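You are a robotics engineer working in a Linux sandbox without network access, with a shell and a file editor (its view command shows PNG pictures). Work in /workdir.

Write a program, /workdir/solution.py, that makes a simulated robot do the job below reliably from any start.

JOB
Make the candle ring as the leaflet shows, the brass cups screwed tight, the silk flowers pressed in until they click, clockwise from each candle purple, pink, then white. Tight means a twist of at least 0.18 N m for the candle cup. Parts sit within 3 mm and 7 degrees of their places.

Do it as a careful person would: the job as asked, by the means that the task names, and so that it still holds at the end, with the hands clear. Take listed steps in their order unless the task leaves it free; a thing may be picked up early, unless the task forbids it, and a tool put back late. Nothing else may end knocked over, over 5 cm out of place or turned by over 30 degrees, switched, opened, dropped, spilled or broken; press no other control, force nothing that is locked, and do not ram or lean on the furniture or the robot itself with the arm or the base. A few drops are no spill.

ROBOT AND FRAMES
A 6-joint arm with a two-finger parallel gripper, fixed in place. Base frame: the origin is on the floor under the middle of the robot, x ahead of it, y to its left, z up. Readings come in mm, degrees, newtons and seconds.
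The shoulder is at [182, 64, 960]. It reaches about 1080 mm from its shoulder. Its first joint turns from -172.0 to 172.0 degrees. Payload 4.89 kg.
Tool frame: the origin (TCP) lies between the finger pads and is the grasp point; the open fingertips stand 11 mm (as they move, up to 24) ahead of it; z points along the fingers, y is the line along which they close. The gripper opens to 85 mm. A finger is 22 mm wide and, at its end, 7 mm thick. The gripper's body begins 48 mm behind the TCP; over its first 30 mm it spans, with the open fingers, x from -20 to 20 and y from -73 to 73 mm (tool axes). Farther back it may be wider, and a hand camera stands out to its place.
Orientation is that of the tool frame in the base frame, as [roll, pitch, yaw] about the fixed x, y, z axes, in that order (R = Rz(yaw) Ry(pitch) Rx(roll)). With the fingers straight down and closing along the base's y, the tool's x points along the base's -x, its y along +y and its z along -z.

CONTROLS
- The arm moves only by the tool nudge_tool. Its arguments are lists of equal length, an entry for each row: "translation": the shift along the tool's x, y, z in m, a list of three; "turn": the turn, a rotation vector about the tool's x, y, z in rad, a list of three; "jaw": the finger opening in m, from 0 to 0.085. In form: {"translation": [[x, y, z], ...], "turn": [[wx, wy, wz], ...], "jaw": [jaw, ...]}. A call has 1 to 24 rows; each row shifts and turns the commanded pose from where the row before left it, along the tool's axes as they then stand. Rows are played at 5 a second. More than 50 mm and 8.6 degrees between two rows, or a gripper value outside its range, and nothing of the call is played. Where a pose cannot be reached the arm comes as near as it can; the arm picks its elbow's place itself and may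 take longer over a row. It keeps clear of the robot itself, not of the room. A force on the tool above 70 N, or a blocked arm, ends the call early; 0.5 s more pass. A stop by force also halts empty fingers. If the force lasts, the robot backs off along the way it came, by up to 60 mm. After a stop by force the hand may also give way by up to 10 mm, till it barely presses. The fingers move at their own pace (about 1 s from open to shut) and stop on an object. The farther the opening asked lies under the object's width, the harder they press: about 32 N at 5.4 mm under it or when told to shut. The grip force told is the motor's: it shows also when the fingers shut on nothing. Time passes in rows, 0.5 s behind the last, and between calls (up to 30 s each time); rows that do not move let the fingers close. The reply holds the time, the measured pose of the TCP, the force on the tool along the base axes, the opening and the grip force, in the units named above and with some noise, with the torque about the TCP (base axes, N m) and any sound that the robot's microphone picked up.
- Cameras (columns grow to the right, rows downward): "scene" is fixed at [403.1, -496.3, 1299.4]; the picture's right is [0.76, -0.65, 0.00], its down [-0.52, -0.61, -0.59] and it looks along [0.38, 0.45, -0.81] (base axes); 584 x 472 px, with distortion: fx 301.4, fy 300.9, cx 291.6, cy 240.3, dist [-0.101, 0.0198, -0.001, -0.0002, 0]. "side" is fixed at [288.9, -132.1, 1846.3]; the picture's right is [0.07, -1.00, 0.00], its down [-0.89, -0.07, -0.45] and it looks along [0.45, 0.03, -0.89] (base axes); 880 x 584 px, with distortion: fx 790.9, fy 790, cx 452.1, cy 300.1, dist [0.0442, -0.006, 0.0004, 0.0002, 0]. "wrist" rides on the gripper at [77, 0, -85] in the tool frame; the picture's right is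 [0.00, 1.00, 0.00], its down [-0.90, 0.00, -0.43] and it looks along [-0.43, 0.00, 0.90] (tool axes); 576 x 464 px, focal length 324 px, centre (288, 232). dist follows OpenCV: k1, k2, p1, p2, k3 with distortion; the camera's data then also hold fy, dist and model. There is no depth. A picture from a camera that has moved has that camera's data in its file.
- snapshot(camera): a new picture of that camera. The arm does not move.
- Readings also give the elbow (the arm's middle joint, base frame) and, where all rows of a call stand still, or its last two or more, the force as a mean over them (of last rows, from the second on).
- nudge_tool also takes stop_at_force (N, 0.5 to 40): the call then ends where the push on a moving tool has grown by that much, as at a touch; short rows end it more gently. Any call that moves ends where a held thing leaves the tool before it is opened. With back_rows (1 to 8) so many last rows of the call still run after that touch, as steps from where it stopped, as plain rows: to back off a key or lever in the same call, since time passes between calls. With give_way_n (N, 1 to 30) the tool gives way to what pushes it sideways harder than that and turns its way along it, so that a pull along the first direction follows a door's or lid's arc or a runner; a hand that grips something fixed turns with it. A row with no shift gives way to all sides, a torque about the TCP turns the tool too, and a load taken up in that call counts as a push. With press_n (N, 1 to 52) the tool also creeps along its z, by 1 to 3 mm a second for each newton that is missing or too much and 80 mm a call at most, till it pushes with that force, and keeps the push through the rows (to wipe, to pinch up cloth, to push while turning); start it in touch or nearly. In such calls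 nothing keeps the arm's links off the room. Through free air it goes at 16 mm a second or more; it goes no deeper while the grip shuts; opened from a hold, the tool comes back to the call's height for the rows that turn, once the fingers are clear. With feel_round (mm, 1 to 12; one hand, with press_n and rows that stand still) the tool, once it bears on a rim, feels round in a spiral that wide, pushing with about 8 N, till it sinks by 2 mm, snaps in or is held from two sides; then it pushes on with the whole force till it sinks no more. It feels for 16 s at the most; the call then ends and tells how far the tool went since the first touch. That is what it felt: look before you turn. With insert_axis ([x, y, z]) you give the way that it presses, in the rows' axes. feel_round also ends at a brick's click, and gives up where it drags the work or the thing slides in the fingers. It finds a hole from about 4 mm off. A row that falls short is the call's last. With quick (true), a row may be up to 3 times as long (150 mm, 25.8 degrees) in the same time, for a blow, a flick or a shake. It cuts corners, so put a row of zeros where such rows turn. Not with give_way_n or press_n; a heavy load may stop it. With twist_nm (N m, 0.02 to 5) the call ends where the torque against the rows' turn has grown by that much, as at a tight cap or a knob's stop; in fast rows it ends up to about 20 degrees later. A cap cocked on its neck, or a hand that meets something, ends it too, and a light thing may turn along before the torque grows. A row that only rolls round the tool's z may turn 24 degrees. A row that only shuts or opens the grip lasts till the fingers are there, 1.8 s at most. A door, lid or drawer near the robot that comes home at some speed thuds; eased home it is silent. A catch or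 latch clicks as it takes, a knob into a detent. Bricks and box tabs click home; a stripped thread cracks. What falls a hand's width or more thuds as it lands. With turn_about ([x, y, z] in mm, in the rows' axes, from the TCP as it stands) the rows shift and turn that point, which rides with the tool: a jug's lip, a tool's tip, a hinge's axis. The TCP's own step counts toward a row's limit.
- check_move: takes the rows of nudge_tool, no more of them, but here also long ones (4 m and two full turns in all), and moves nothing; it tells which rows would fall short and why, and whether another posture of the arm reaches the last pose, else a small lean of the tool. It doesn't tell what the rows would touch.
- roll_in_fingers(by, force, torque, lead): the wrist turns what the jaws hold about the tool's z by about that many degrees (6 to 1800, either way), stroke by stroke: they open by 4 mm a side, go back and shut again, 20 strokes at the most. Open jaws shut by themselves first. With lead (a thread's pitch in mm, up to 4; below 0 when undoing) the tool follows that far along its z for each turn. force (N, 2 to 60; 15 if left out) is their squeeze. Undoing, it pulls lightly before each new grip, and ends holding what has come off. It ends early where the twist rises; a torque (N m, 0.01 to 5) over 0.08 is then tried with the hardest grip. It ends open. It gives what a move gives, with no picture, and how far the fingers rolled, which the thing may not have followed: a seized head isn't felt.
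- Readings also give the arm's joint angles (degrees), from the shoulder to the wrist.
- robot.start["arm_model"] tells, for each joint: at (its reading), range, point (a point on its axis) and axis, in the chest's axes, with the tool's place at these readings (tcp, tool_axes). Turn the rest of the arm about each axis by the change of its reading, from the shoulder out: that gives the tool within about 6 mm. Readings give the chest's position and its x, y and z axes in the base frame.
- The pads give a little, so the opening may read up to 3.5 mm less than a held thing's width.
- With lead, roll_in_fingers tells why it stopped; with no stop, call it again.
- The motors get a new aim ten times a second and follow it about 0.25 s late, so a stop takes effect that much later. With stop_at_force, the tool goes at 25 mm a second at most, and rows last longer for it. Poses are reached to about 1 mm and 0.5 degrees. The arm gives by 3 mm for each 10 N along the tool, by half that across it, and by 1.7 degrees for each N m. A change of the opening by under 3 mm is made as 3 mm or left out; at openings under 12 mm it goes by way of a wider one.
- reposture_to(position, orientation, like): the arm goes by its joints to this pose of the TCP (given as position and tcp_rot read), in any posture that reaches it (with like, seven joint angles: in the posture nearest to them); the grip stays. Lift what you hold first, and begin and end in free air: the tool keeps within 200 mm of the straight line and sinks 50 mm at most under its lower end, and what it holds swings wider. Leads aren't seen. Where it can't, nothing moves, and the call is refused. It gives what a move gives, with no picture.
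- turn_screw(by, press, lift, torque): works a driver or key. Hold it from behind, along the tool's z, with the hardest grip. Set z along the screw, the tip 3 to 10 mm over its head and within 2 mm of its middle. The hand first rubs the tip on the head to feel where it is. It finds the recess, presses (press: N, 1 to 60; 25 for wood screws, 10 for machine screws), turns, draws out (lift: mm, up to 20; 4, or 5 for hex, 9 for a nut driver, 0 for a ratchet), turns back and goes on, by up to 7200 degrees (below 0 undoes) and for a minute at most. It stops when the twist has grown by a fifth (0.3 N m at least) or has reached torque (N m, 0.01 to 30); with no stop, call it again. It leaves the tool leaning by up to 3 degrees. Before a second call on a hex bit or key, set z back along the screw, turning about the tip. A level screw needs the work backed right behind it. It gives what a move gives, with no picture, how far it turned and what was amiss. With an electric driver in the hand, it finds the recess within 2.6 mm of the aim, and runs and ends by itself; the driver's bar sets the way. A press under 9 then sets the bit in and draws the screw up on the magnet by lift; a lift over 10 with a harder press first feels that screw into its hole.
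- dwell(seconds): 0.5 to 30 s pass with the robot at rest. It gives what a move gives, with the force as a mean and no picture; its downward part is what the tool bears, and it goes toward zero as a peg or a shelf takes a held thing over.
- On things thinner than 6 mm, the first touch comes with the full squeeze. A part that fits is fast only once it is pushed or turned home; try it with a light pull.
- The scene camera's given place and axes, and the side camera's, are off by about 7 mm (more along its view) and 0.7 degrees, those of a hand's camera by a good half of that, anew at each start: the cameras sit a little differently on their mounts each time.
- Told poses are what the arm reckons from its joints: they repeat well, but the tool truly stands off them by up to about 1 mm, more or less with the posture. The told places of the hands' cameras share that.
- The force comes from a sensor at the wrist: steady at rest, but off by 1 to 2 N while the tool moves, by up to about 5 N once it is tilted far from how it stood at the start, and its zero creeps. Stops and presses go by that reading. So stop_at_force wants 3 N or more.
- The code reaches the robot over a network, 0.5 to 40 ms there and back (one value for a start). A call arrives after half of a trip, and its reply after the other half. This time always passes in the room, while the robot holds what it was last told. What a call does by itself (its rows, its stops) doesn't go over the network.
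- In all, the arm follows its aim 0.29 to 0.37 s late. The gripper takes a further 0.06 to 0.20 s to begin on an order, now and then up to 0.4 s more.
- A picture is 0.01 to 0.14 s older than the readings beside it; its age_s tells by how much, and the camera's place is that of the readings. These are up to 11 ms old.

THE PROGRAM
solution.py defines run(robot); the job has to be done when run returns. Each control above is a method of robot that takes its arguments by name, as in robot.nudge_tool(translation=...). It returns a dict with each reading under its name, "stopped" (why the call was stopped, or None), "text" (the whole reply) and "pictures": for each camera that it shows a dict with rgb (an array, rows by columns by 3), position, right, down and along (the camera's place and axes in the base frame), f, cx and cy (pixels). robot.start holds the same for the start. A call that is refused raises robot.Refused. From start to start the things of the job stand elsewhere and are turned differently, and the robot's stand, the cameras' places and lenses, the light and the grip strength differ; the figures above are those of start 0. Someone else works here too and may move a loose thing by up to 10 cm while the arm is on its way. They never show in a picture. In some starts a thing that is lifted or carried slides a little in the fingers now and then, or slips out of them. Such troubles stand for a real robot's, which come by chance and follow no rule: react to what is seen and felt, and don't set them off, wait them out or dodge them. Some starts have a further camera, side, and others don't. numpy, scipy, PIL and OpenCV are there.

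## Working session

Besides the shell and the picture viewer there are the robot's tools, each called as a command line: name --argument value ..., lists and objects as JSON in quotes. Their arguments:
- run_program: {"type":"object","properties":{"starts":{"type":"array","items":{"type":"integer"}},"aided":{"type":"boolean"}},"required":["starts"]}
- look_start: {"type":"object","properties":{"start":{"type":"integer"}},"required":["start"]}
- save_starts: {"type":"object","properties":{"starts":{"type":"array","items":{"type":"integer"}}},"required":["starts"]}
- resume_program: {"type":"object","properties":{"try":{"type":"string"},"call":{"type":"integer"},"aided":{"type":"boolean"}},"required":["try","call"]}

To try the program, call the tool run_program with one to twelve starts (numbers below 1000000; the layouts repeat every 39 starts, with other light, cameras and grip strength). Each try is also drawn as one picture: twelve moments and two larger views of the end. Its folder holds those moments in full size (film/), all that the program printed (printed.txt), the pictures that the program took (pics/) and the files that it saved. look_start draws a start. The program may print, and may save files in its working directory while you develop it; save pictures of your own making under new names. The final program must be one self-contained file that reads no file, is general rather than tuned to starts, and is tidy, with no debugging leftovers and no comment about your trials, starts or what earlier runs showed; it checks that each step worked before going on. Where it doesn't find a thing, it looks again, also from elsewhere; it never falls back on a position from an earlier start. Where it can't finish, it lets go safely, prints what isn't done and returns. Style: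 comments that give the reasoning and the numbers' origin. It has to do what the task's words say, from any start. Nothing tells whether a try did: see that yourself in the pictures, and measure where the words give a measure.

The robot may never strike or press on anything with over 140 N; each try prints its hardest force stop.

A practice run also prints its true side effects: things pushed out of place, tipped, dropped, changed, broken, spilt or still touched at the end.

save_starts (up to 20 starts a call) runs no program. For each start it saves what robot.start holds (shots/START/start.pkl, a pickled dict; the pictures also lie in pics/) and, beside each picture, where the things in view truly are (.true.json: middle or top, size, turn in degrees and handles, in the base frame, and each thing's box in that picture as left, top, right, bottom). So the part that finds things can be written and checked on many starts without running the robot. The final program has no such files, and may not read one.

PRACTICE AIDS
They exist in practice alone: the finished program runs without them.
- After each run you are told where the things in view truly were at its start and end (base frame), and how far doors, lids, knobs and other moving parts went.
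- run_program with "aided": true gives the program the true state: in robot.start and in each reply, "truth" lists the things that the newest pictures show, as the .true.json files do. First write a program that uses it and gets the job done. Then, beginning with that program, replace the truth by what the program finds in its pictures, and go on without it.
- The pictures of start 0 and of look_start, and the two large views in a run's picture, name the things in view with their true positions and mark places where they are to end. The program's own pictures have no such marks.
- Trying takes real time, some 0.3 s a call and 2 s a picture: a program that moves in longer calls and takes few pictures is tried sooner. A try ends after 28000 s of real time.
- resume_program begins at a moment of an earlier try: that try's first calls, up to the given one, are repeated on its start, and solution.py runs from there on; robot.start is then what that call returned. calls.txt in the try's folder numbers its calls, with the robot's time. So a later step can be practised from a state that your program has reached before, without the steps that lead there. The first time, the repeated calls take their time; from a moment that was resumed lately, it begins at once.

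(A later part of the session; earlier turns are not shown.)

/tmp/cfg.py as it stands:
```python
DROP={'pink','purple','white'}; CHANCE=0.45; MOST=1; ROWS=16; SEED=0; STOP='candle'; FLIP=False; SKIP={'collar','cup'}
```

```bash
cd /workdir && cat src/f_job.py
```

```text
# --------------------------------------------------------------------- job

# The leaflet's steps in order: a kind of part, and how many places clockwise from a stud it goes.
STEPS = (("collar", 0), ("cup", 0), ("pink", 2), ("purple", 1), ("white", 3), ("candle", 0))


class Job:
    def __init__(self, robot):
        self.robot = robot
        self.arm = Arm(robot)
        self.planner = Planner(self.arm)
        self.camera = Camera(robot.start["pictures"]["wrist"], self.arm.p, self.arm.axes)
        self.ring = self.bench = None
        self.todo = [(kind, stud + offset) for kind, offset in STEPS for stud in (0, 4, 8)]
        self.surveys = 0
        self.held = None       # the part in the fingers, in the tool frame
        self.grasp = None
        self.plumb = UP        # the line, in the tool frame, along which its foot is well known

    # ------------------------------------------------------------- looking

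    def look(self):
        arm = self.arm
        reply = self.robot.snapshot(camera="wrist")
        arm.listen(reply)
        return View(self.camera, reply["pictures"]["wrist"]["rgb"], arm.p, arm.axes, arm.width)

    def look_at(self, target, distance, slope, obstacles, line=None, **wishes):
        line = self.camera.sight if line is None else line
        self.arm.travel(*self.planner.viewpoint(target, self.camera.place, line, distance,
                                                obstacles, slope, **wishes), obstacles)
        return self.look()

    def look_from(self, eye, axes, obstacles):
        """A picture from a camera position, or from as near to it as the arm reaches."""
        p = eye - axes @ self.camera.place
        options = p + np.arange(0, 300, 15)[:, None] * unit((self.arm.kinematics.base - p) * [1, 1, 0])
        ok = self.arm.kinematics.joints(options, np.tile(axes, (len(options), 1, 1)))[1]
        self.arm.travel(options[np.argmax(ok)], axes, obstacles)
        return self.look()

    def overview(self, obstacles):
        """Pictures along the whole bench and of the leaflet; every second round from elsewhere."""
        centre, other = self.ring.centre, self.surveys % 2
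        self.surveys += 1
        row = np.array([-440, -220, 0, 220, 440]) * (1.15 if other else 1.0)
        row = row[::-1] if self.arm.p[1] > centre[1] else row
        x, z, lean = (-110, 430, -4) if other else (-230, 460, 8)
        views = [self.look_from(centre + [x, y, z], tool_axes(0, lean), obstacles) for y in row]
        return views + [self.look_from(centre + [-130, y, 370], tool_axes(0, 32), obstacles)
                        for y in np.sign(row[-1]) * np.array([130, -130])]

    def missing(self):
        return {kind: sum(kind == wanted for wanted, _ in self.todo) for kind, _ in STEPS}

    def chart(self, views):
        """Map the bench from an overview, adding one from elsewhere if something is not found."""
        self.bench.find_leaflet(views)
        if not self.bench.survey(views, self.missing()):
            views = views + self.overview(self.bench.obstacles())
            self.bench.find_leaflet(views)
            self.bench.survey(views, self.missing())

    def survey(self):
        views = self.overview(self.bench.obstacles())
        self.ring.follow(views[2])
        self.chart(views)

    def find_ring(self):
        """Look about from high up; nothing is known yet, so the hand does not sink."""
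        arm = self.arm
        below = Obstacles(arm.p[2] - 60)
        for yaw, out in ((0, 330), (0, 480), (30, 400), (-30, 400), (0, 220), (60, 400), (-60, 400)):
            eye = arm.kinematics.base + out * heading(yaw) + 340 * UP
            view = self.look_from(eye, tool_axes(yaw, 10), below)
            self.camera.balance(view.rgb[view.clear > 0])    # most of it is bench and wall
            centre = spot_ring(view)
            if centre is not None:
                return centre
        raise Trouble("the ring was not found")

    def set_up(self):
        """Find the ring, feel the bench's height in its middle, and calibrate the camera on it."""
        arm = self.arm
        self.ring = ring = Ring(self.find_ring())
        unknown = Obstacles(ring.centre[2] + 200)    # the candles stand 135 high
        views = self.overview(unknown)
        centres = [centre for centre in map(spot_ring, views[:5]) if centre is not None]
        ring.centre = np.median(centres + [ring.centre], 0)

        shut = tip_reach(0)
        arm.travel(ring.centre + 270 * UP, FINGERS_DOWN, unknown, 0.0)
        arm.line(ring.centre + (shut + 45) * UP)
        for by, step in ((-90, 4.0), (-10, 1.0)):
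            if not arm.touch(by * UP, 4, step):
                raise Trouble("the bench was not felt")
            ring.centre[2] = arm.p[2] - shut
            arm.shift(4 * UP)
        arm.shift(110 * UP)

        self.camera.balance(views[2].sample(views[2].rgb.astype(np.float32), level_grid(ring.centre, 20, 2)))
        views = [View(self.camera, view.rgb, view.p, view.axes, view.opening) for view in views]
        bench = Bench(ring)
        bench.find_leaflet(views)
        bench.survey(views, self.missing())
        obstacles = bench.obstacles()
        close = [self.look_at(ring.centre + SOCKET_TOP * UP, distance, slope, obstacles,
                              yaws=yaw + np.arange(-30, 31, 10))
                 for yaw, distance, slope in ((0, 290, 20), (90, 250, 12), (180, 290, 15), (-90, 250, 12))]
        calibrate(self.camera, ring, close)
        self.bench = Bench(ring)
        self.chart(views)

    def inspect(self, part):
        """Measure a loose part closely from several sides."""
        bench, views = self.bench, []
        obstacles = bench.obstacles()
        distance = 240 if part.kind == "candle" else 200
        for slope in (20, 20, 20) if part.kind == "collar" else (36, 36, 30):
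            unlike = [unit(part.middle - view.eye) for view in views]
            views.append(self.look_at(part.middle, distance, slope, obstacles, unlike=unlike))
            # Two pictures do if both match well, but a leaning collar may be edge-on in one.
            if len(views) > 1 + (part.kind == "collar"):
                matches, found = bench.fit(part.kind, part.middle, views)
                if matches.min() > 0.55:
                    break
        if np.sort(matches)[-2] < SURE[part.kind]:
            bench.duds.append(part.middle)
            raise Trouble("the %s is not where it was" % part.kind)
        bench.parts[bench.parts.index(part)] = found
        return found

    # ------------------------------------------------------------ handling

    def hold(self, held):
        self.held = held
        self.arm.load = None if held is None else held.balls()

    def carried(self):
        return self.held.carried_to(self.arm.p, self.arm.axes)

    def grip_fits(self):
        # The pads give, and a ragged head is not equally wide all round.
        return abs(self.arm.width - self.grasp.width) < (9 if self.grasp.width > 40 else 3)

    def check_grip(self):
        if not self.grip_fits():
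            raise Trouble("the %s is not in the fingers as meant" % self.grasp.part.kind)

    def pick(self, part, grasp):
        arm, planner, bench = self.arm, self.planner, self.bench
        others = bench.obstacles(without=part)
        stance = planner.stance(grasp.part, part, grasp.opening, others)
        arm.travel(stance.p - planner.BACK * stance.axes[:, 2], stance.axes, bench.obstacles(),
                   grasp.opening)
        # A last look: somebody may have moved the part meanwhile.
        matches, found = bench.recentre(part, [self.look()])
        if matches[0] < SURE[part.kind] or norm(found.foot - part.foot) > 5:
            raise Trouble("the %s is not where it was" % part.kind)
        found = part.moved((found.foot - part.foot) * (1 if part.kind == "collar" else 0.5))
        _, p, axes = planner.stance(grasp.part, found, grasp.opening, others, like=arm.axes)
        z = axes[:, 2]
        arm.settle(p - 30 * z, axes)
        if arm.touch(30 * z, 4, 5.0) and norm(arm.p - p) > 2.5:
            raise Trouble("the fingers met something on the way to the %s" % part.kind)
        arm.settle(p, axes)
        if part.kind == "collar":    # there is little to hold, so go down till the fingers touch
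            arm.touch(-np.copysign(1.6, part.axis[2]) * part.axis, 3, 0.8)
        self.grasp, self.plumb = grasp, UP @ arm.axes
        arm.grip(0)
        if not self.grip_fits():
            self.let_go()
            raise Trouble("the fingers did not close on the %s" % part.kind)
        bench.parts.remove(part)
        held = found.seen_from(arm.p, arm.axes)
        self.hold(held.moved([0, -held.middle[1], 0]))    # the fingers centre what they take
        arm.shift(planner.LIFT * UP, 10)
        self.check_grip()

    def let_go(self):
        """Open the fingers and draw them back."""
        arm = self.arm
        arm.grip(self.grasp.opening)
        self.hold(None)
        arm.shift(-self.planner.BACK * arm.axes[:, 2], 12)

    def hover(self, target, height, obstacles, like=None):
        """Bring the held part to a height over a pose; the tool's stance for that pose."""
        stance = self.planner.stance(self.held, target, self.grasp.opening, obstacles, like)
        if stance.room < -4:
            raise Trouble("no room to set the %s down" % target.kind)
        self.arm.travel(stance.p + height * UP, stance.axes, obstacles)
        self.check_grip()
        return stance

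    def touch_down(self, rest):
        """Lower the held part onto the bench, allowing for its having slid in the fingers."""
        self.hover(rest, 30, self.bench.obstacles())
        felt = self.arm.touch(-48 * UP, 3, 2.0)
        self.check_grip()
        if not felt:
            raise Trouble("the bench was not felt under the %s" % rest.kind)

    def put_down(self, rest):
        self.touch_down(rest)
        part = self.carried().settled()
        self.arm.shift(0.8 * UP)
        self.let_go()
        self.bench.parts.append(part)
        return part

    def roomiest(self, axes):
        """The resting pose for the held part, with one of the given axes, that has most room."""
        obstacles = self.bench.obstacles()
        rests = [self.held.resting(spot, axis) for axis in axes
                 for spot in self.bench.stations(obstacles, self.ring.centre)]
        if not rests:
            raise Trouble("no free spot on the bench")
        return max(rests, key=lambda rest: min(25, self.planner.stance(
            self.held, rest, self.grasp.opening, obstacles).room))

    def fetch(self, kind, number):
        """Take a part so that it can go to its place, regrasping it on the bench if need be."""
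        bench, planner = self.bench, self.planner
        target = Part(kind, self.ring.place(number, SEAT[kind]))
        loose = [part for part in bench.parts if part.kind == kind]
        if not loose:
            raise Trouble("no %s was found" % kind)
        # The easiest first: each one taken makes room for the others.
        part = max(loose, key=lambda part: np.clip(
            planner.direct(part, target, bench.obstacles(part))[0], -20, 20) - norm(part.foot) / 100)
        for _ in range(6):
            part = self.inspect(part)
            others = bench.obstacles(without=part)
            room, grasp = planner.direct(part, target, others)
            if room >= planner.LEAST and (kind != "collar" or bench.bears(part)):
                return self.pick(part, grasp)
            grasp, rest = planner.regrasp(part, target, bench.stations(others, part.middle), others)
            self.pick(part, grasp)
            part = self.put_down(rest)
        raise Trouble("the %s could not be turned for its place" % kind)

    def look_into_ring(self):
        """A picture of the whole ring, with the held part before the bare bench in its middle."""
        ring, reach = self.ring, self.held.foot - self.camera.place
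        view = self.look_at(ring.centre, max(290, norm(reach) + 190), 0, self.bench.obstacles(), unit(reach))
        self.check_grip()
        if not ring.track(view, self.carried()):
            ring.follow(view, self.carried())
        return view

    def gauge(self):
        """Measure the part in the fingers; returns how far its foot was off.

        A picture gives no depth, so the foot is moved square to `plumb` as far as that
        works: its height was known when it stood on something.
        """
        held, view = self.held, self.look_into_ring()
        doubt = np.eye(3) - 0.9 * np.outer(self.plumb, self.plumb)
        ways = np.array([doubt @ way / (way @ doubt @ way)
                         for way in square_to(unit(held.foot - self.camera.place))])
        model = Silhouette(held.kind, [view])

        def pose(x):
            part = held.moved(np.zeros(3), x[2:])
            part.foot = held.foot + x[:2] @ ways
            return part.carried_to(view.p, view.axes)

        # A swing of 2 degrees has to win 20 pixels; a cup or candle swings even less.
        stiff = 5.0 if held.kind in FLOWERS else 12.0
        part = model.climb(pose, np.zeros(4), (3, 3, 6, 6), 5, lambda x: stiff * x[2:] @ x[2:])[1]
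        if model.match(part)[0] < SURE[held.kind]:
            raise Trouble("the %s is not in the fingers as meant" % held.kind)
        self.hold(part.seen_from(view.p, view.axes))
        return norm(self.held.foot - held.foot)

    def gauge_collar(self, view):
        """Measure a collar in the fingers by its hole, which shows against any ground."""
        held = self.held
        # Seen in a frame on the hub's top, the hole is a dot on a level face.
        hub = np.array([*square_to(held.axis), held.axis])
        on_hub = View(self.camera, view.rgb, -hub @ held.at(held.length - 0.5), hub, view.opening)
        dot = dark_dot(on_hub, np.zeros(3), 6)
        if dot is None:
            raise Trouble("the collar is not in the fingers as meant")
        self.hold(held.moved(dot @ hub))

    def feel_length(self):
        """Touch the bench with the part's foot, to learn how far it has slid in the fingers."""
        self.touch_down(self.roomiest([UP]))
        self.plumb = UP @ self.arm.axes
        self.hold(self.held.moved((self.bench.level - self.carried().lowest()) * self.plumb))
        self.arm.shift(self.planner.LIFT * UP)

    # ------------------------------------------------------------- fitting

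    def insert(self, number, offset):
        """Lower the held part into or onto its place; true once it is in.

        It aims farther from the camera by `offset`: along that line the foot is least well known.
        """
        arm, ring, kind = self.arm, self.ring, self.held.kind
        obstacles = self.bench.obstacles()
        travel = MOUTH[kind] - SEAT[kind]
        self.hover(ring.seated(kind, number), travel + 32, obstacles)
        view = self.look()
        if kind == "collar":
            self.gauge_collar(view)
        if not ring.track(view, self.carried()):
            return False
        seat = ring.seated(kind, number)
        seat.foot += (offset + TIP_BLUR.get(kind, 0.0)) * unit((seat.foot - view.eye) * [1, 1, 0])
        _, p, axes = self.planner.stance(self.held, seat, self.grasp.opening, obstacles, like=arm.axes)
        arm.line(p + (travel + 10) * UP, axes, 10)
        arm.settle(p + (travel + 10) * UP, axes)
        arm.zero()
        arm.clicked = False

        def sunk():
            return ring.centre[2] + MOUTH[kind] - self.carried().foot[2]

        arm.touch(-(travel + 13) * UP, 3.5, 1.5)
        self.check_grip()
        if kind in FLOWERS:
            # A peg beside its socket sinks just as deep, so only the click counts.
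            if not arm.clicked:
                arm.feel_for_hole(3, 18)
            for force in (26, 38):
                if not arm.clicked and 6 < sunk() < travel + 3:
                    arm.touch(-(4 + 0.3 * force) * UP, force, 1.0)    # the arm gives 0.3 mm a newton
            done = arm.clicked
        else:
            # A cup sinks 4 mm onto its stud before the thread begins.
            least, most = (2.2, 6.5) if kind == "cup" else (travel - 4, travel + 3)
            if sunk() < least:
                arm.feel_for_hole(4, 9)
            self.check_grip()
            done = least <= sunk() <= most
        if not done:
            arm.shift((travel + 32) * UP, 10)
        return done

    def screw_tight(self):
        """Roll the cup down its thread (1 mm pitch, four turns); false if it had to come off again."""
        arm, cup, rolled = self.arm, self.held, 0.0
        height = arm.p[2]
        self.hold(None)    # on its thread it must not be taken for a load and carried off
        while rolled < 2700:
            crept = arm.p[2] - height + min(rolled / 360, 4)
            if crept > 4:    # the open hand has worked its way up the cup
                arm.jaw = self.grasp.opening
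                arm.touch(-crept * UP)
            # 0.25 N m leaves a margin over the 0.18 asked for.
            reply = arm.take(self.robot.roll_in_fingers(by=900, force=25, torque=0.25, lead=1.0))
            rolled += max(reply["fingers rolled"], 100)
            if "rose to the torque" in (reply["stopped"] or ""):
                if rolled > 540:
                    return True
                break    # it has bound long before the thread's end, so it sits cocked
        arm.take(self.robot.roll_in_fingers(by=-min(rolled + 360, 1800), force=40, lead=-1.0))
        arm.grip(0)
        self.hold(cup)
        arm.shift(self.planner.LIFT * UP, 5)
        return False

    def in_place(self, steps):
        """Those of some fitted parts that a picture shows at their places, from one side or another."""
        obstacles, seen, sides = self.bench.obstacles(), set(), []
        for attempt in range(4):
            doubtful = [self.ring.seated(*step) for step in steps if step not in seen]
            if not doubtful:
                break
            if attempt:
                middle = np.mean([part.middle for part in doubtful], 0)
                view = self.look_at(middle, 330, 25, obstacles, unlike=sides)
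                sides.append(unit(middle - view.eye))
            else:
                view = self.look()
            seen.update(step for step in steps if view.shows_part(self.ring.seated(*step)))
        return seen

    def fit_part(self, kind, number):
        """One step of the leaflet. A cup proves itself by its torque, a flower by its click,
        a collar by sinking down its stud, and a candle by standing in a picture."""
        arm = self.arm
        self.fetch(kind, number)
        for attempt, offset in enumerate((0, 0, 0) if kind == "collar" else (0, 0, -4.5, 4.5)):
            if kind == "collar":
                if attempt:
                    self.look_into_ring()
            elif self.gauge() > 4 or attempt == 1:
                # It has slid in the fingers, or has missed once.
                self.feel_length()
                self.gauge()
            if self.insert(number, offset) and (kind != "cup" or self.screw_tight()):
                break
        else:
            raise Trouble("the %s did not go into its place" % kind)
        if kind in ("collar", "candle"):
            arm.touch(-6 * UP, 8, 1.0)
        arm.unload()
        self.let_go()
        self.ring.fitted[number].append(kind)
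        if kind == "candle" and not self.in_place([(kind, number)]):
            self.ring.fitted[number].remove(kind)
            raise Trouble("the candle did not stay in its cup")

    def recover(self):
        """Get the hand free and clear, setting down what it still holds."""
        arm = self.arm
        if self.held is None or arm.grip(0) < 4:
            self.hold(None)
            arm.shift(-30 * arm.axes[:, 2] + 15 * UP, 10)
            return
        self.grasp.width, self.grasp.opening = arm.width, arm.width + 14
        arm.shift(self.planner.LIFT * UP, 10)
        try:
            self.touch_down(self.roomiest(rest_axes(self.held.kind)))
        except Trouble:
            if self.grip_fits():
                arm.touch((self.bench.level - arm.p[2]) * UP, 3, 4.0)
        self.let_go()

    def persist(self, step, tries, prepare=None):
        """Do a step, getting clear and preparing anew each time that it has failed."""
        for attempt in range(tries):
            try:
                if attempt:
                    self.recover()
                if attempt and prepare:
                    prepare()
                return step()
            except (Trouble, self.robot.Refused) as trouble:
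                print("Looking again: %s." % trouble)
        self.recover()
        raise Trouble("a step failed %d times" % tries)

    def work(self):
        self.persist(self.set_up, 3)
        for _ in range(3):
            while self.todo:
                self.persist(lambda: self.fit_part(*self.todo[0]), 10, self.survey)
                self.todo.pop(0)
            # What is not screwed or clicked in could have been knocked out since.
            candles = [("candle", stud) for stud in (0, 4, 8)]
            self.todo = sorted(set(candles) - self.persist(lambda: self.in_place(candles), 2))
            if not self.todo:
                return
            for kind, number in self.todo:
                self.ring.fitted[number].remove(kind)


def run(robot):
    job = Job(robot)
    try:
        job.work()
    except (Trouble, robot.Refused) as trouble:
        print("Stopped: %s." % trouble)
    job.arm.shift(60 * UP)
    if job.todo:
        print("Not fitted: " + ", ".join("%s at place %d" % step for step in job.todo))
    else:
        print("The candle ring is complete.")
```

```bash
cd /workdir && cat src/dev2.py src/dev3.py tools/sum.sh tools/lg.sh tools/f.sh; ls runs | tail -12
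```

```text
# ======================================================== development only
import pickle, builtins, time as _t, traceback
_log=open('log.txt','w'); _J=[]
def print(*a,**k):
    if a and isinstance(a[0],str) and a[0].startswith(('Looking','Stopped','Not fitted','The candle')): builtins.print(*a)
    builtins.print(('%6.1f'%_J[0].arm.reply['clock']) if _J else '',*a,file=_log,**k); _log.flush()
np.set_printoptions(precision=1,suppress=True,linewidth=200)
def _f(x):
    if isinstance(x,Part): return '<%s %s t%.1f y%.0f>'%(x.kind,x.foot,x.tilt,bearing(x.axis))
    if isinstance(x,Grasp): return '<G sl%.0f w%.0f>'%(np.degrees(np.arctan2(-x.part.axis[0],-x.part.axis[2])),x.width)
    if isinstance(x,Stance): return '<S %.1f %s z%s>'%(x.room,x.p,x.axes[:,2])
    if isinstance(x,View): return 'V%s'%getattr(x,'n','')
    if isinstance(x,(tuple,list,set)): return '('+' '.join(_f(y) for y in list(x)[:6])+')'
    if isinstance(x,np.ndarray): return np.array2string(x,precision=2) if x.size<7 else '[..]'
    if isinstance(x,(float,np.floating)): return '%.2f'%x
    return str(x) if isinstance(x,(str,int,bool,np.bool_,type(None))) else ''
def _trace(cls,name,extra=None,when=None):
    old=getattr(cls,name)
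    def new(self,*a,**k):
        t=_t.process_time()
        try: r=old(self,*a,**k)
        except Trouble as e:
            print(' !',name,_f(a),e); raise
        if when is None or when(self,*a,**k): print(name,_f(a),'->',_f(r),extra(self) if extra else '','[%.1fs]'%(_t.process_time()-t) if _t.process_time()-t>1.5 else '')
        return r
    setattr(cls,name,new)
_STD={'clock','position','tcp_rot','ft_force','moment','width','grip_force','joint angles','elbow',"joints allow a turn about the tool's z of",'chest position','chest axes','truth','pictures','mean force'}
def _arm(a): return '%s F%s M%s w%.1f %s'%(a.p,a.reply['ft_force'],a.reply['moment'],a.width,[l[:260].split('; the commanded')[0] for l in a.reply['text'].split('\n') if l.split(':')[0] not in _STD])
_look=Job.look; _n=[0]
def _look2(self):
    v=_look(self); _n[0]+=1; v.n=_n[0]; c=self.camera
    pickle.dump(dict(png=cv2.imencode('.png',v.rgb)[1],p=v.p,axes=v.axes,width=v.opening,place=c.place,frame=c.frame,grey=c.grey,
        held=None if self.held is None else (self.held.kind,self.held.foot,self.held.axis),plumb=self.plumb,by=[f.name for f in traceback.extract_stack()[-6:-1]],todo=self.todo[:1],
        ring=None if self.ring is None else (self.ring.centre.copy(),self.ring.yaw,{k:list(x) for k,x in self.ring.fitted.items()}),
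        bench=None if self.bench is None else ([(p.kind,p.foot,p.axis) for p in self.bench.parts],self.bench.holders,self.bench.leaflet,self.bench.extent)),open('v%03d.pkl'%v.n,'wb'))
    return v
Job.look=_look2
_init=Job.__init__
def _init2(self,robot): _init(self,robot); _J.append(self)
Job.__init__=_init2
for n in ('fit_part','put_down','feel_length','insert','screw_tight','recover','hover'): _trace(Job,n)
_trace(Job,'pick',lambda j:'w%.1f held %s'%(j.arm.width,_f(j.held)))
_trace(Job,'gauge',lambda j:'V%d held %s ax %s'%(_n[0],j.held.foot,j.held.axis*57.3))
_trace(Job,'set_up',lambda j:'ring %s %.2f mount %s'%(j.ring.centre,j.ring.yaw,j.camera.place))
_fit=Bench.fit
def _fit2(self,*a,**k):
    m,p=_fit(self,*a,**k); p.m=m.mean(); return m,p
Bench.fit=_fit2
_trace(Bench,'survey',lambda b:'V%d '%_n[0]+' '.join('%.2f%s'%(p.m,_f(p)) for p in sorted(b.parts,key=lambda p:p.kind))+' holders %s leaflet %s'%([(h[0][:2].round().tolist(),(2*h[2]).round().tolist()) for h in b.holders],b.leaflet is not None),when=lambda b,*a:b is _J[0].bench)
_trace(Job,'gauge_collar',lambda j:'V%d held %s'%(_n[0],j.held.foot)); _trace(Rosette,'rise'); _trace(Job,'inspect',lambda j:'V%d'%_n[0])
_trace(Job,'in_place',lambda j:'V%d'%_n[0])
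_trace(Bench,'fit',when=lambda b,*a,**k:'halvings' not in k); _trace(Bench,'recentre')
_trace(Ring,'track',lambda r:'%s %.2f'%(r.centre[:2],r.yaw)); _trace(Ring,'follow'); _trace(Planner,'regrasp')
_trace(Arm,'touch',_arm,when=lambda a,*x:a.reply['stopped'] or a.load is not None); _trace(Arm,'feel_for_hole',_arm); _trace(Arm,'unload',_arm)
_take=Arm.take
def _take2(self,reply):
    r=_take(self,reply)
    if _J and ('rolled' in reply['text'] or 'heard' in reply['text'] or (reply['stopped'] and 'as much as was asked' not in reply['stopped'])): print('   reply',_arm(self))
    return r
Arm.take=_take2
_play2=Arm.play
def _play2b(self,points,frames,**o):
    q0=self.q.copy(); r=_play2(self,points,frames,**o)
    if not r['stopped'] and not o and norm(self.p-points[-1])>10:
        print('SHORT from q',q0,'to q',self.q,'wanted',self.kinematics.joints(np.array(points[-1]),np.array(frames[-1])),points[-1],'rows',len(points),_arm(self),r['text'][-600:].replace('\n',' | '))
        if globals().get('SHORTSTOP'): raise SystemExit
    return r
Arm.play=_play2b

# ---- practice harness: lets go of the carried part at random, to exercise the recovery
_D=dict(left=None,count={},rng=None,travel=False)
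def _truth(job,kind):
    name=dict(collar='collar',cup='cup',candle='dinner',pink='rose',purple='chrys',white='carn')[kind]
    return [t.get('centre') for t in (job.arm.reply.get('truth') or []) if name in t['name']]
_pick=Job.pick
def _pick3(self,part,grasp):
    _D['left']=None
    _pick(self,part,grasp)
    if _D['rng'] is None: _D['rng']=np.random.default_rng(int(abs(self.ring.centre[0]*1000))+SEED)
    key=self.todo[0]
    if part.kind in DROP and _D['count'].get(key,0)<MOST and _D['rng'].random()<CHANCE:
        _D['left']=int(_D['rng'].integers(2,ROWS)); _D['count'][key]=_D['count'].get(key,0)+1
Job.pick=_pick3
_travel=Arm.travel
def _travel3(self,*a,**k):
    _D['travel']=True
    try: return _travel(self,*a,**k)
    finally: _D['travel']=False
Arm.travel=_travel3
_play=Arm.play
def _play3(self,points,frames,**o):
    if self.load is None or not _D['travel'] or _D['left'] is None: return _play(self,points,frames,**o)
    k=_D['left']
    if k>len(points) and len(points)>=20:
        _D['left']-=len(points); return _play(self,points,frames,**o)
    if k>len(points) and _D['rng'].random()<0.5:
        _D['left']-=len(points); return _play(self,points,frames,**o)
    k=min(k,len(points)); _D['left']=None
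    p,axes,shifts,turns=self.p,self.axes,[],[]
    for point,frame in list(zip(points,frames))[:k+2][:24]:
        shifts.append((axes.T@(point-p)/1000).tolist()); turns.append(Rotation.from_matrix(axes.T@frame).as_rotvec().tolist()); p,axes=point,frame
    wide=min(85,self.width+16)/1000
    self.take(self.robot.nudge_tool(translation=shifts,turn=turns,jaw=[0 if i<k-1 else wide for i in range(len(shifts))]))
    self.jaw=wide*1000; _play(self,[self.p]*4,[self.axes]*4)
    print('DROPPED',_J[0].held.kind,'at',self.p); self.jaw=0.0
    r=_play(self,[self.p]*2,[self.axes]*2); r['stopped']='forced drop'; return r
Arm.play=_play3
_fp=Job.fit_part
def _fp3(self,kind,number):
    if kind==STOP: raise SystemExit
    if kind in globals().get('SKIP',()): _D.setdefault('skipped',[]).append(kind); return
    if FLIP and kind=='collar' and not _D.get(('flipped',number)):
        _D['flipped',number]=True
        bench,pl=self.bench,self.planner
        part=self.inspect(min([p for p in bench.parts if p.kind=='collar'],key=lambda p:norm(p.foot)))
        others=bench.obstacles(part); best=(-99,)
        for g in [hub_grasp(s) for s in both_ways((45,54))]:
            take=pl.stance(g.part,part,g.opening,others).room
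            for spot in bench.stations(others,part.middle):
                for yaw in range(0,360,30):
                    rest=part.resting(spot,tilted(108,yaw)); st=pl.stance(g.part,rest,g.opening,others)
                    m=min(take,st.room,20)-20*abs(st.axes[2,1])
                    if m>best[0]: best=(m,g,rest)
        print('FLIP',_f(best))
        if best[0]>1:
            self.pick(part,best[1]); _D['left']=None; new=self.inspect(self.put_down(best[2])); rest=[p for p in bench.parts if p.kind=='collar' and p is not new]
            _fetch=Job.fetch
            def only(self,kind,number):
                Job.fetch=_fetch; old=planner_direct=self.planner.direct
                def d(part,t,o):
                    if part in rest: return (-np.inf,None)
                    if part is new: return (20,None)
                    return old(part,t,o)
                self.planner.direct=d
                try: return _fetch(self,kind,number)
                finally: del self.planner.direct
            Job.fetch=only
    return _fp(self,kind,number)
Job.fit_part=_fp3
_missing=Job.missing
Job.missing=lambda self:{k:n+_D.get('skipped',[]).count(k) for k,n in _missing(self).items()}
_run=run
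def run(robot):
    try: _run(robot)
    except SystemExit: _J[0].arm.shift(60*UP); print('The candle test is over')
#!/bin/bash
# sum.sh RUNPREFIX : anomalies per start
for d in /workdir/runs/$1_start*; do echo "== $(basename $d)"; grep -E "Looking|Stopped|Not fitted|press_home|insert.*False|feel_length|rolled.*stopped|thud|crack|screw_tight.*False" $d/log.txt | grep -v -E "unload|  ! " | sed -E 's/ -> None//; s/reply.*w[0-9.]+ //; s/, .strokes.*/]/; s/fingers rolled/r/; s/Looking again: //; s/; the commanded pose is now the measured one//; s/a move was cut short: stopped in row [0-9]+: //' | cut -c1-110 | tr -s ' ' | tr '\n' ';'; echo; done
#!/bin/bash
# lg.sh RUN T0 T1 : log lines between two times, compacted
awk -v a=$2 -v b=$3 '$1+0>=a && $1+0<=b' /workdir/runs/$1/log.txt | grep -v -E "^ *[0-9.]+ (unload|Looking)" | sed -E 's/ M\[[^]]*\]//; s/stopped in row ([0-9]+): the force on the tool changed by as much as was asked/S\1/; s/-> None//; s/the tool went since the first touch/went/; s/holders.*//; s/; the commanded pose is now the measured one//' | tr -s ' ' | cut -c1-${4:-230}
#!/bin/bash
# f.sh RUN T0 T1 : the main events
grep -E "DROPPED|inspect|regrasp|Looking|pick|put_down|insert|recentre| fit \(|gauge|feel_length" runs/$1/log.txt | awk -v a=$2 -v b=$3 '$1+0>=a && $1+0<=b' | sed -E 's/inspect \(<[^>]*>\)/inspect/; s/regrasp \(.*\]\) \)/regrasp/; s/pick \(<[^>]*>/pick/; s/put_down \(<[^>]*>\)/put/; s/recentre \(<[^>]*>/rec/; s/-> None//; s/ held.*//; s/fit \(([a-z]+) \[[^]]*\]/fit/' | grep -v -E "inspect ->|! (fit_part|pick|put|inspect)" | tr -s ' '| cut -c1-${4:-150} 
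024_start1047
024_start1048
025_start1019
026_start1045
027_start1015
027_start1018
027_start1019
027_start1020
027_start1024
027_start1045
027_start1046
027_start1047
```

```bash
cd /workdir && cp -r src src_028 && ./build.sh src/dev2.py src/dev3.py /tmp/cfg.py
```

```text
(no output)
```

run_program --starts '[1020,1045,1046,1021,1022,1023]' --aided true

```text
start 1020: the program ran to its end; ended at 1383 s after 765 calls; force stops 0; side effects: none; picture: runs/028_start1020/film.png
truly, at the start (base frame, mm): moss ring middle [659.0, -102.0, 761.0], turned -91.0 degrees; leaf collar middle [544.0, 103.0, 746.0], turned -94.0 degrees; dinner candle middle [692.0, 292.0, 811.0], turned -89.0 degrees; leaf collar middle [521.0, 240.0, 746.0], turned -91.0 degrees; dinner candle middle [692.0, 212.0, 811.0], turned -89.0 degrees; leaf collar middle [609.0, 391.0, 746.0], turned 145.0 degrees; dinner candle middle [693.0, 132.0, 811.0], turned -89.0 degrees; candle cup middle [812.0, 245.0, 754.0], turned 79.0 degrees; candle cup middle [620.0, 106.0, 754.0], turned -118.0 degrees; candle cup middle [622.0, 212.0, 754.0], turned -114.0 degrees; silk chrysanthemum middle [522.0, -322.0, 767.0], turned -90.0 degrees; silk chrysanthemum middle [782.0, -350.0, 761.0], turned 97.0 degrees; silk chrysanthemum middle [686.0, -486.0, 767.0], turned -90.0 degrees; silk rose middle [522.0, -406.0, 777.0], turned -90.0 degrees; silk rose middle [789.0, -526.0, 771.0], turned 84.0 degrees; silk rose middle [840.0, -433.0, 771.0], turned 94.0 degrees
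truly, at the end (base frame, mm): moss ring middle [657.0, -102.0, 761.0], turned -91.0 degrees; leaf collar middle [544.0, 103.0, 746.0], turned -94.0 degrees; dinner candle middle [692.0, 292.0, 811.0], turned -89.0 degrees; leaf collar middle [521.0, 240.0, 746.0], turned -91.0 degrees; dinner candle middle [692.0, 212.0, 811.0], turned -89.0 degrees; leaf collar middle [609.0, 391.0, 746.0], turned 145.0 degrees; dinner candle middle [693.0, 132.0, 811.0], turned -89.0 degrees; candle cup middle [816.0, 245.0, 754.0], turned -13.0 degrees; candle cup middle [620.0, 106.0, 754.0], turned -118.0 degrees; candle cup middle [622.0, 212.0, 754.0], turned -114.0 degrees; silk chrysanthemum middle [754.0, -162.0, 785.0], turned -153.0 degrees; silk chrysanthemum middle [555.0, -158.0, 785.0], turned 149.0 degrees; silk chrysanthemum middle [658.0, 14.0, 785.0], turned -13.0 degrees; silk rose middle [542.0, -99.0, 795.0], turned -30.0 degrees; silk rose middle [709.0, -202.0, 795.0], turned 88.0 degrees; silk rose middle [716.0, -5.0, 795.0], turned -78.0 degrees
Looking again: a move was cut short: forced drop.
Looking again: a move was cut short: forced drop.
Looking again: the pink is not where it was.
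Looking again: a move was cut short: forced drop.
Looking again: a move was cut short: forced drop.
Looking again: a move was cut short: forced drop.
Looking again: a move was cut short: forced drop.
Looking again: a move was cut short: forced drop.
The candle test is over

start 1045: the program ran to its end; ended at 1516 s after 794 calls; force stops 0; side effects: none; picture: runs/028_start1045/film.png
truly, at the start (base frame, mm): moss ring middle [610.0, -2.0, 761.0], turned -89.0 degrees; leaf collar middle [465.0, 207.0, 746.0], turned -94.0 degrees; dinner candle middle [643.0, 390.0, 811.0], turned -90.0 degrees; leaf collar middle [553.0, 321.0, 746.0], turned 20.0 degrees; dinner candle middle [643.0, 310.0, 811.0], turned -90.0 degrees; leaf collar middle [577.0, 507.0, 746.0], turned -53.0 degrees; dinner candle middle [643.0, 230.0, 811.0], turned -90.0 degrees; candle cup middle [709.0, 264.0, 754.0], turned -71.0 degrees; candle cup middle [730.0, 422.0, 754.0], turned -115.0 degrees; candle cup middle [574.0, 195.0, 754.0], turned 4.0 degrees; silk chrysanthemum middle [472.0, -222.0, 767.0], turned -90.0 degrees; silk chrysanthemum middle [554.0, -304.0, 767.0], turned -90.0 degrees; silk chrysanthemum middle [437.0, -501.0, 761.0], turned 167.0 degrees; silk rose middle [430.0, -310.0, 771.0], turned -175.0 degrees; silk rose middle [570.0, -481.0, 771.0], turned 3.0 degrees; silk rose middle [636.0, -224.0, 777.0], turned -90.0 degrees
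truly, at the end (base frame, mm): moss ring middle [609.0, -3.0, 761.0], turned -89.0 degrees; leaf collar middle [465.0, 207.0, 746.0], turned -94.0 degrees; dinner candle middle [643.0, 390.0, 811.0], turned -90.0 degrees; leaf collar middle [553.0, 321.0, 746.0], turned 20.0 degrees; dinner candle middle [643.0, 310.0, 811.0], turned -90.0 degrees; leaf collar middle [577.0, 507.0, 746.0], turned -53.0 degrees; dinner candle middle [643.0, 230.0, 811.0], turned -90.0 degrees; candle cup middle [709.0, 264.0, 754.0], turned -71.0 degrees; candle cup middle [730.0, 422.0, 754.0], turned -115.0 degrees; candle cup middle [574.0, 195.0, 754.0], turned 4.0 degrees; silk chrysanthemum middle [709.0, -60.0, 785.0], turned -144.0 degrees; silk chrysanthemum middle [508.0, -62.0, 785.0], turned 67.0 degrees; silk chrysanthemum middle [607.0, 112.0, 785.0], turned -144.0 degrees; silk rose middle [668.0, -102.0, 795.0], turned -48.0 degrees; silk rose middle [492.0, -4.0, 795.0], turned 86.0 degrees; silk rose middle [664.0, 96.0, 795.0], turned -142.0 degrees
Looking again: a move was cut short: forced drop.
Looking again: a move was cut short: forced drop.
Looking again: a move was cut short: forced drop.
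Looking again: a move was cut short: forced drop.
Looking again: the white is not where it was.
Looking again: a move was cut short: forced drop.
Looking again: the white is not where it was.
Looking again: the white is not where it was.
The candle test is over

start 1046: the program ran to its end; ended at 1199 s after 679 calls; force stops 0; side effects: none; picture: runs/028_start1046/film.png
truly, at the start (base frame, mm): moss ring middle [654.0, -100.0, 761.0], turned -90.0 degrees; leaf collar middle [550.0, 111.0, 746.0], turned -93.0 degrees; dinner candle middle [693.0, 290.0, 811.0], turned -90.0 degrees; leaf collar middle [505.0, 218.0, 746.0], turned -99.0 degrees; dinner candle middle [693.0, 210.0, 811.0], turned -90.0 degrees; leaf collar middle [600.0, 403.0, 746.0], turned -85.0 degrees; dinner candle middle [693.0, 130.0, 811.0], turned -90.0 degrees; candle cup middle [796.0, 206.0, 754.0], turned -96.0 degrees; candle cup middle [607.0, 215.0, 754.0], turned -61.0 degrees; candle cup middle [490.0, 292.0, 754.0], turned 174.0 degrees; silk chrysanthemum middle [518.0, -307.0, 767.0], turned -90.0 degrees; silk chrysanthemum middle [837.0, -353.0, 761.0], turned 11.0 degrees; silk chrysanthemum middle [780.0, -617.0, 761.0], turned -117.0 degrees; silk rose middle [471.0, -424.0, 771.0], turned -98.0 degrees; silk rose middle [606.0, -511.0, 771.0], turned 71.0 degrees; silk rose middle [682.0, -308.0, 777.0], turned -90.0 degrees
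truly, at the end (base frame, mm): moss ring middle [653.0, -100.0, 761.0], turned -90.0 degrees; leaf collar middle [550.0, 111.0, 746.0], turned -93.0 degrees; dinner candle middle [693.0, 290.0, 811.0], turned -90.0 degrees; leaf collar middle [505.0, 218.0, 746.0], turned -99.0 degrees; dinner candle middle [693.0, 210.0, 811.0], turned -90.0 degrees; leaf collar middle [600.0, 403.0, 746.0], turned -85.0 degrees; dinner candle middle [693.0, 130.0, 811.0], turned -90.0 degrees; candle cup middle [796.0, 206.0, 754.0], turned -96.0 degrees; candle cup middle [607.0, 215.0, 754.0], turned -61.0 degrees; candle cup middle [490.0, 292.0, 754.0], turned 174.0 degrees; silk chrysanthemum middle [653.0, 14.0, 785.0], turned 166.0 degrees; silk chrysanthemum middle [752.0, -158.0, 785.0], turned -91.0 degrees; silk chrysanthemum middle [552.0, -157.0, 785.0], turned -55.0 degrees; silk rose middle [711.0, 0.0, 795.0], turned -2.0 degrees; silk rose middle [538.0, -101.0, 795.0], turned -77.0 degrees; silk rose middle [709.0, -202.0, 795.0], turned -132.0 degrees
Looking again: a move was cut short: forced drop.
Looking again: a move was cut short: forced drop.
Looking again: a move was cut short: forced drop.
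Looking again: a move was cut short: forced drop.
Looking again: a move was cut short: forced drop.
Looking again: a move was cut short: forced drop.
The candle test is over

start 1021: the program ran to its end; ended at 1184 s after 672 calls; force stops 0; side effects: none; picture: runs/028_start1021/film.png
truly, at the start (base frame, mm): moss ring middle [798.0, 40.0, 761.0], turned -88.0 degrees; leaf collar middle [678.0, 250.0, 746.0], turned -90.0 degrees; dinner candle middle [843.0, 440.0, 811.0], turned -90.0 degrees; leaf collar middle [682.0, 355.0, 746.0], turned 64.0 degrees; dinner candle middle [843.0, 360.0, 811.0], turned -90.0 degrees; leaf collar middle [946.0, 412.0, 746.0], turned -177.0 degrees; dinner candle middle [843.0, 280.0, 811.0], turned -90.0 degrees; candle cup middle [653.0, 498.0, 754.0], turned -139.0 degrees; candle cup middle [777.0, 350.0, 754.0], turned 152.0 degrees; candle cup middle [1034.0, 274.0, 754.0], turned -65.0 degrees; silk chrysanthemum middle [653.0, -177.0, 767.0], turned -92.0 degrees; silk chrysanthemum middle [733.0, -261.0, 767.0], turned -92.0 degrees; silk chrysanthemum middle [895.0, -343.0, 761.0], turned 120.0 degrees; silk rose middle [651.0, -260.0, 777.0], turned -92.0 degrees; silk rose middle [841.0, -458.0, 771.0], turned 39.0 degrees; silk rose middle [942.0, -255.0, 771.0], turned -71.0 degrees
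truly, at the end (base frame, mm): moss ring middle [785.0, 60.0, 761.0], turned -70.0 degrees; leaf collar middle [678.0, 250.0, 746.0], turned -90.0 degrees; dinner candle middle [843.0, 440.0, 811.0], turned -90.0 degrees; leaf collar middle [682.0, 355.0, 746.0], turned 64.0 degrees; dinner candle middle [843.0, 360.0, 811.0], turned -90.0 degrees; leaf collar middle [946.0, 412.0, 746.0], turned -177.0 degrees; dinner candle middle [843.0, 280.0, 811.0], turned -90.0 degrees; candle cup middle [653.0, 498.0, 754.0], turned -139.0 degrees; candle cup middle [777.0, 350.0, 754.0], turned 152.0 degrees; candle cup middle [1034.0, 274.0, 754.0], turned -65.0 degrees; silk chrysanthemum middle [898.0, 39.0, 785.0], turned -129.0 degrees; silk chrysanthemum middle [709.0, -29.0, 785.0], turned 103.0 degrees; silk chrysanthemum middle [746.0, 168.0, 785.0], turned -125.0 degrees; silk rose middle [873.0, -16.0, 795.0], turned -78.0 degrees; silk rose middle [804.0, 174.0, 795.0], turned 75.0 degrees; silk rose middle [677.0, 20.0, 795.0], turned -81.0 degrees
Looking again: a move was cut short: forced drop.
Looking again: a move was cut short: forced drop.
Looking again: a move was cut short: forced drop.
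Looking again: a move was cut short: forced drop.
Looking again: the fingers met something on the way to the white.
Looking again: the white is not where it was.
Looking again: the white is not where it was.
Looking again: the white is not where it was.
Looking again: the white is not where it was.
Looking again: the white is not where it was.
Looking again: the fingers met something on the way to the white.
Looking again: the white is not where it was.
Looking again: a move was cut short: forced drop.
Looking again: the fingers met something on the way to the white.
Stopped: a step failed 10 times.
Not fitted: white at place 7, white at place 11, candle at place 0, candle at place 4, candle at place 8

start 1022: the program ran to its end; ended at 824 s after 501 calls; force stops 0; side effects: none; picture: runs/028_start1022/film.png
truly, at the start (base frame, mm): moss ring middle [738.0, -16.0, 761.0], turned -89.0 degrees; leaf collar middle [647.0, 203.0, 746.0], turned -88.0 degrees; dinner candle middle [770.0, 369.0, 811.0], turned -84.0 degrees; leaf collar middle [673.0, 306.0, 746.0], turned -107.0 degrees; dinner candle middle [779.0, 290.0, 811.0], turned -84.0 degrees; leaf collar middle [876.0, 402.0, 746.0], turned 179.0 degrees; dinner candle middle [788.0, 210.0, 811.0], turned -84.0 degrees; candle cup middle [582.0, 413.0, 754.0], turned -34.0 degrees; candle cup middle [676.0, 415.0, 754.0], turned 179.0 degrees; candle cup middle [687.0, 489.0, 754.0], turned 89.0 degrees; silk chrysanthemum middle [622.0, -223.0, 767.0], turned -90.0 degrees; silk chrysanthemum middle [703.0, -305.0, 767.0], turned -90.0 degrees; silk chrysanthemum middle [984.0, -233.0, 761.0], turned -77.0 degrees; silk rose middle [622.0, -306.0, 777.0], turned -90.0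 degrees; silk rose middle [993.0, -347.0, 771.0], turned 53.0 degrees; silk rose middle [800.0, -510.0, 771.0], turned -104.0 degrees
truly, at the end (base frame, mm): moss ring middle [738.0, -17.0, 761.0], turned -88.0 degrees; leaf collar middle [647.0, 203.0, 746.0], turned -88.0 degrees; dinner candle middle [770.0, 369.0, 811.0], turned -84.0 degrees; leaf collar middle [673.0, 306.0, 746.0], turned -107.0 degrees; dinner candle middle [779.0, 290.0, 811.0], turned -84.0 degrees; leaf collar middle [876.0, 402.0, 746.0], turned 179.0 degrees; dinner candle middle [788.0, 210.0, 811.0], turned -84.0 degrees; candle cup middle [582.0, 413.0, 754.0], turned -34.0 degrees; candle cup middle [676.0, 415.0, 754.0], turned 179.0 degrees; candle cup middle [687.0, 489.0, 754.0], turned 89.0 degrees; silk chrysanthemum middle [638.0, -78.0, 785.0], turned 33.0 degrees; silk chrysanthemum middle [734.0, 97.0, 785.0], turned -142.0 degrees; silk chrysanthemum middle [839.0, -73.0, 785.0], turned 175.0 degrees; silk rose middle [791.0, 85.0, 795.0], turned 64.0 degrees; silk rose middle [620.0, -21.0, 795.0], turned 116.0 degrees; silk rose middle [798.0, -116.0, 795.0], turned -83.0 degrees
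Looking again: a move was cut short: forced drop.
Looking again: the pink is not where it was.
Looking again: a move was cut short: forced drop.
Looking again: a move was cut short: forced drop.
Looking again: a move was cut short: forced drop.
The candle test is over

start 1023: the program ran to its end; ended at 964 s after 516 calls; force stops 0; side effects: none; picture: runs/028_start1023/film.png
truly, at the start (base frame, mm): moss ring middle [656.0, 63.0, 761.0], turned -89.0 degrees; leaf collar middle [881.0, 248.0, 746.0], turned 171.0 degrees; dinner candle middle [671.0, 459.0, 811.0], turned -90.0 degrees; leaf collar middle [553.0, 356.0, 746.0], turned -88.0 degrees; dinner candle middle [671.0, 379.0, 811.0], turned -90.0 degrees; leaf collar middle [519.0, 483.0, 746.0], turned -120.0 degrees; dinner candle middle [671.0, 299.0, 811.0], turned -90.0 degrees; candle cup middle [623.0, 580.0, 754.0], turned 179.0 degrees; candle cup middle [549.0, 263.0, 754.0], turned 166.0 degrees; candle cup middle [756.0, 403.0, 754.0], turned -87.0 degrees; silk chrysanthemum middle [522.0, -172.0, 767.0], turned -90.0 degrees; silk chrysanthemum middle [800.0, -425.0, 761.0], turned -128.0 degrees; silk chrysanthemum middle [726.0, -163.0, 761.0], turned -44.0 degrees; silk rose middle [522.0, -256.0, 777.0], turned -90.0 degrees; silk rose middle [583.0, -472.0, 771.0], turned 173.0 degrees; silk rose middle [803.0, -253.0, 771.0], turned -18.0 degrees
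truly, at the end (base frame, mm): moss ring middle [654.0, 62.0, 761.0], turned -88.0 degrees; leaf collar middle [881.0, 248.0, 746.0], turned 171.0 degrees; dinner candle middle [671.0, 459.0, 811.0], turned -90.0 degrees; leaf collar middle [553.0, 356.0, 746.0], turned -88.0 degrees; dinner candle middle [671.0, 379.0, 811.0], turned -90.0 degrees; leaf collar middle [519.0, 483.0, 746.0], turned -120.0 degrees; dinner candle middle [671.0, 299.0, 811.0], turned -90.0 degrees; candle cup middle [623.0, 580.0, 754.0], turned 179.0 degrees; candle cup middle [549.0, 263.0, 754.0], turned 166.0 degrees; candle cup middle [756.0, 403.0, 754.0], turned -87.0 degrees; silk chrysanthemum middle [554.0, 1.0, 785.0], turned 37.0 degrees; silk chrysanthemum middle [648.0, 176.0, 785.0], turned 74.0 degrees; silk chrysanthemum middle [753.0, 8.0, 785.0], turned 17.0 degrees; silk rose middle [714.0, -37.0, 795.0], turned -133.0 degrees; silk rose middle [537.0, 57.0, 795.0], turned -166.0 degrees; silk rose middle [706.0, 165.0, 795.0], turned 47.0 degrees
Looking again: a move was cut short: forced drop.
Looking again: a move was cut short: forced drop.
Looking again: a move was cut short: forced drop.
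Looking again: the white did not go into its place.
The candle test is over
```

```bash
cd /workdir; tools/f.sh 028_start1021 600 1200 170 | head -90; grep -c -E "leant|SHORT|cut short: None" runs/028_*/log.txt
```

```text
 603.6 rec (V77)) -> ([0.76] <purple [713.2 430.2 742.1] t57.7 y28>) 
 617.5 pick <G sl42 w52>) w55.2
 621.2 gauge () -> 0.60 V78
 633.5 insert (9 0) -> True 
 647.5 fit (V80 V81)) -> ([0.83 0.76] <white [ 648.1 -341.4 745.4] t0.0 y0>) 
 653.8 rec (V82)) -> ([0.65] <white [ 649.1 -340.4 745.4] t0.0 y0>) 
 666.5 pick <G sl30 w52>) w52.1
 671.1 DROPPED white at [798.6 9.7 966.6]
 673.2 ! gauge () a move was cut short: forced drop
 673.2 Looking again: a move was cut short: forced drop.
 710.5 fit (V90 V91)) -> ([0.76 0.79] <white [ 814.8 -264. 745.4] t0.0 y0>) 
 716.6 rec (V92)) -> ([0.6] <white [ 816. -263. 745.4] t0.0 y0>) 
 726.9 pick <G sl30 w52>) w51.2
 730.5 gauge () -> 0.79 V93
 750.2 insert (3 0) -> True 
 761.9 fit (V95 V96)) -> ([0.69 0.69] <white [801.3 -73.5 761.4] t0.0 y0>) 
 769.0 rec (V97)) -> ([0.65] <white [800.3 -70.5 761.4] t0.0 y0>) 
 774.8 Looking again: the fingers met something on the way to the white.
 807.2 fit (V105 V106)) -> ([0.49 0.56] <white [805.2 -52.8 789.4] t95.0 y-160>) 
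 811.2 fit (V105 V106 V107)) -> ([0.62 0.76 0.79] <white [799. -73.9 761.4] t0.0 y0>) 
 817.7 rec (V108)) -> ([0.53] <white [804.5 -74.9 761.4] t0.0 y0>) 
 817.7 Looking again: the white is not where it was.
 853.6 fit (V116 V117)) -> ([0.73 0.75] <white [798.4 -74.3 761.4] t0.0 y0>) 
 859.9 rec (V118)) -> ([0.44] <white [803.4 -74.8 761.4] t0.0 y0>) 
 859.9 Looking again: the white is not where it was.
 894.6 fit (V126 V127)) -> ([0.71 0.79] <white [797.5 -73.5 761.4] t0.0 y0>) 
 901.5 rec (V128)) -> ([0.53] <white [805.5 -74.5 761.4] t0.0 y0>) 
 901.5 Looking again: the white is not where it was.
 938.2 fit (V136 V137)) -> ([0.68 0.79] <white [798.3 -73.2 761.4] t0.0 y0>) 
 945.2 rec (V138)) -> ([0.53] <white [806.3 -74.7 761.4] t0.0 y0>) 
 945.2 Looking again: the white is not where it was.
 980.6 fit (V146 V147)) -> ([0.73 0.78] <white [798. -73.9 761.4] t0.0 y0>) 
 987.5 rec (V148)) -> ([0.53] <white [805.3 -74.4 761.4] t0.0 y0>) 
 987.5 Looking again: the white is not where it was.
1023.4 fit (V156 V157)) -> ([0.68 0.81] <white [798.9 -75.8 761.4] t0.0 y0>) 
1027.7 rec (V158)) -> ([0.65] <white [797.4 -76.1 761.4] t0.0 y0>) 
1030.8 Looking again: the fingers met something on the way to the white.
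1067.3 fit (V166 V167)) -> ([0.73 0.78] <white [798.6 -73.7 761.4] t0.0 y0>) 
1074.2 rec (V168)) -> ([0.55] <white [806.1 -74.7 761.4] t0.0 y0>) 
1074.2 Looking again: the white is not where it was.
1111.0 fit (V176 V177)) -> ([0.75 0.74] <white [798. -75.1 761.4] t0.0 y0>) 
1116.8 rec (V178)) -> ([0.48] <white [802. -74.1 761.4] t0.0 y0>) 
1128.7 pick <G sl30 w52>) w49.1
1132.3 DROPPED white at [811. 0.2 887.6]
1134.2 ! gauge () a move was cut short: forced drop
1134.2 Looking again: a move was cut short: forced drop.
1170.2 fit (V186 V187)) -> ([0.69 0.81] <white [823. -48.9 761.4] t0.0 y0>) 
1174.6 rec (V188)) -> ([0.68] <white [820.5 -51.9 761.4] t0.0 y0>) 
1181.0 Looking again: the fingers met something on the way to the white.
runs/028_start1020/log.txt:0
runs/028_start1021/log.txt:0
runs/028_start1022/log.txt:0
runs/028_start1023/log.txt:0
runs/028_start1045/log.txt:0
runs/028_start1046/log.txt:0
```

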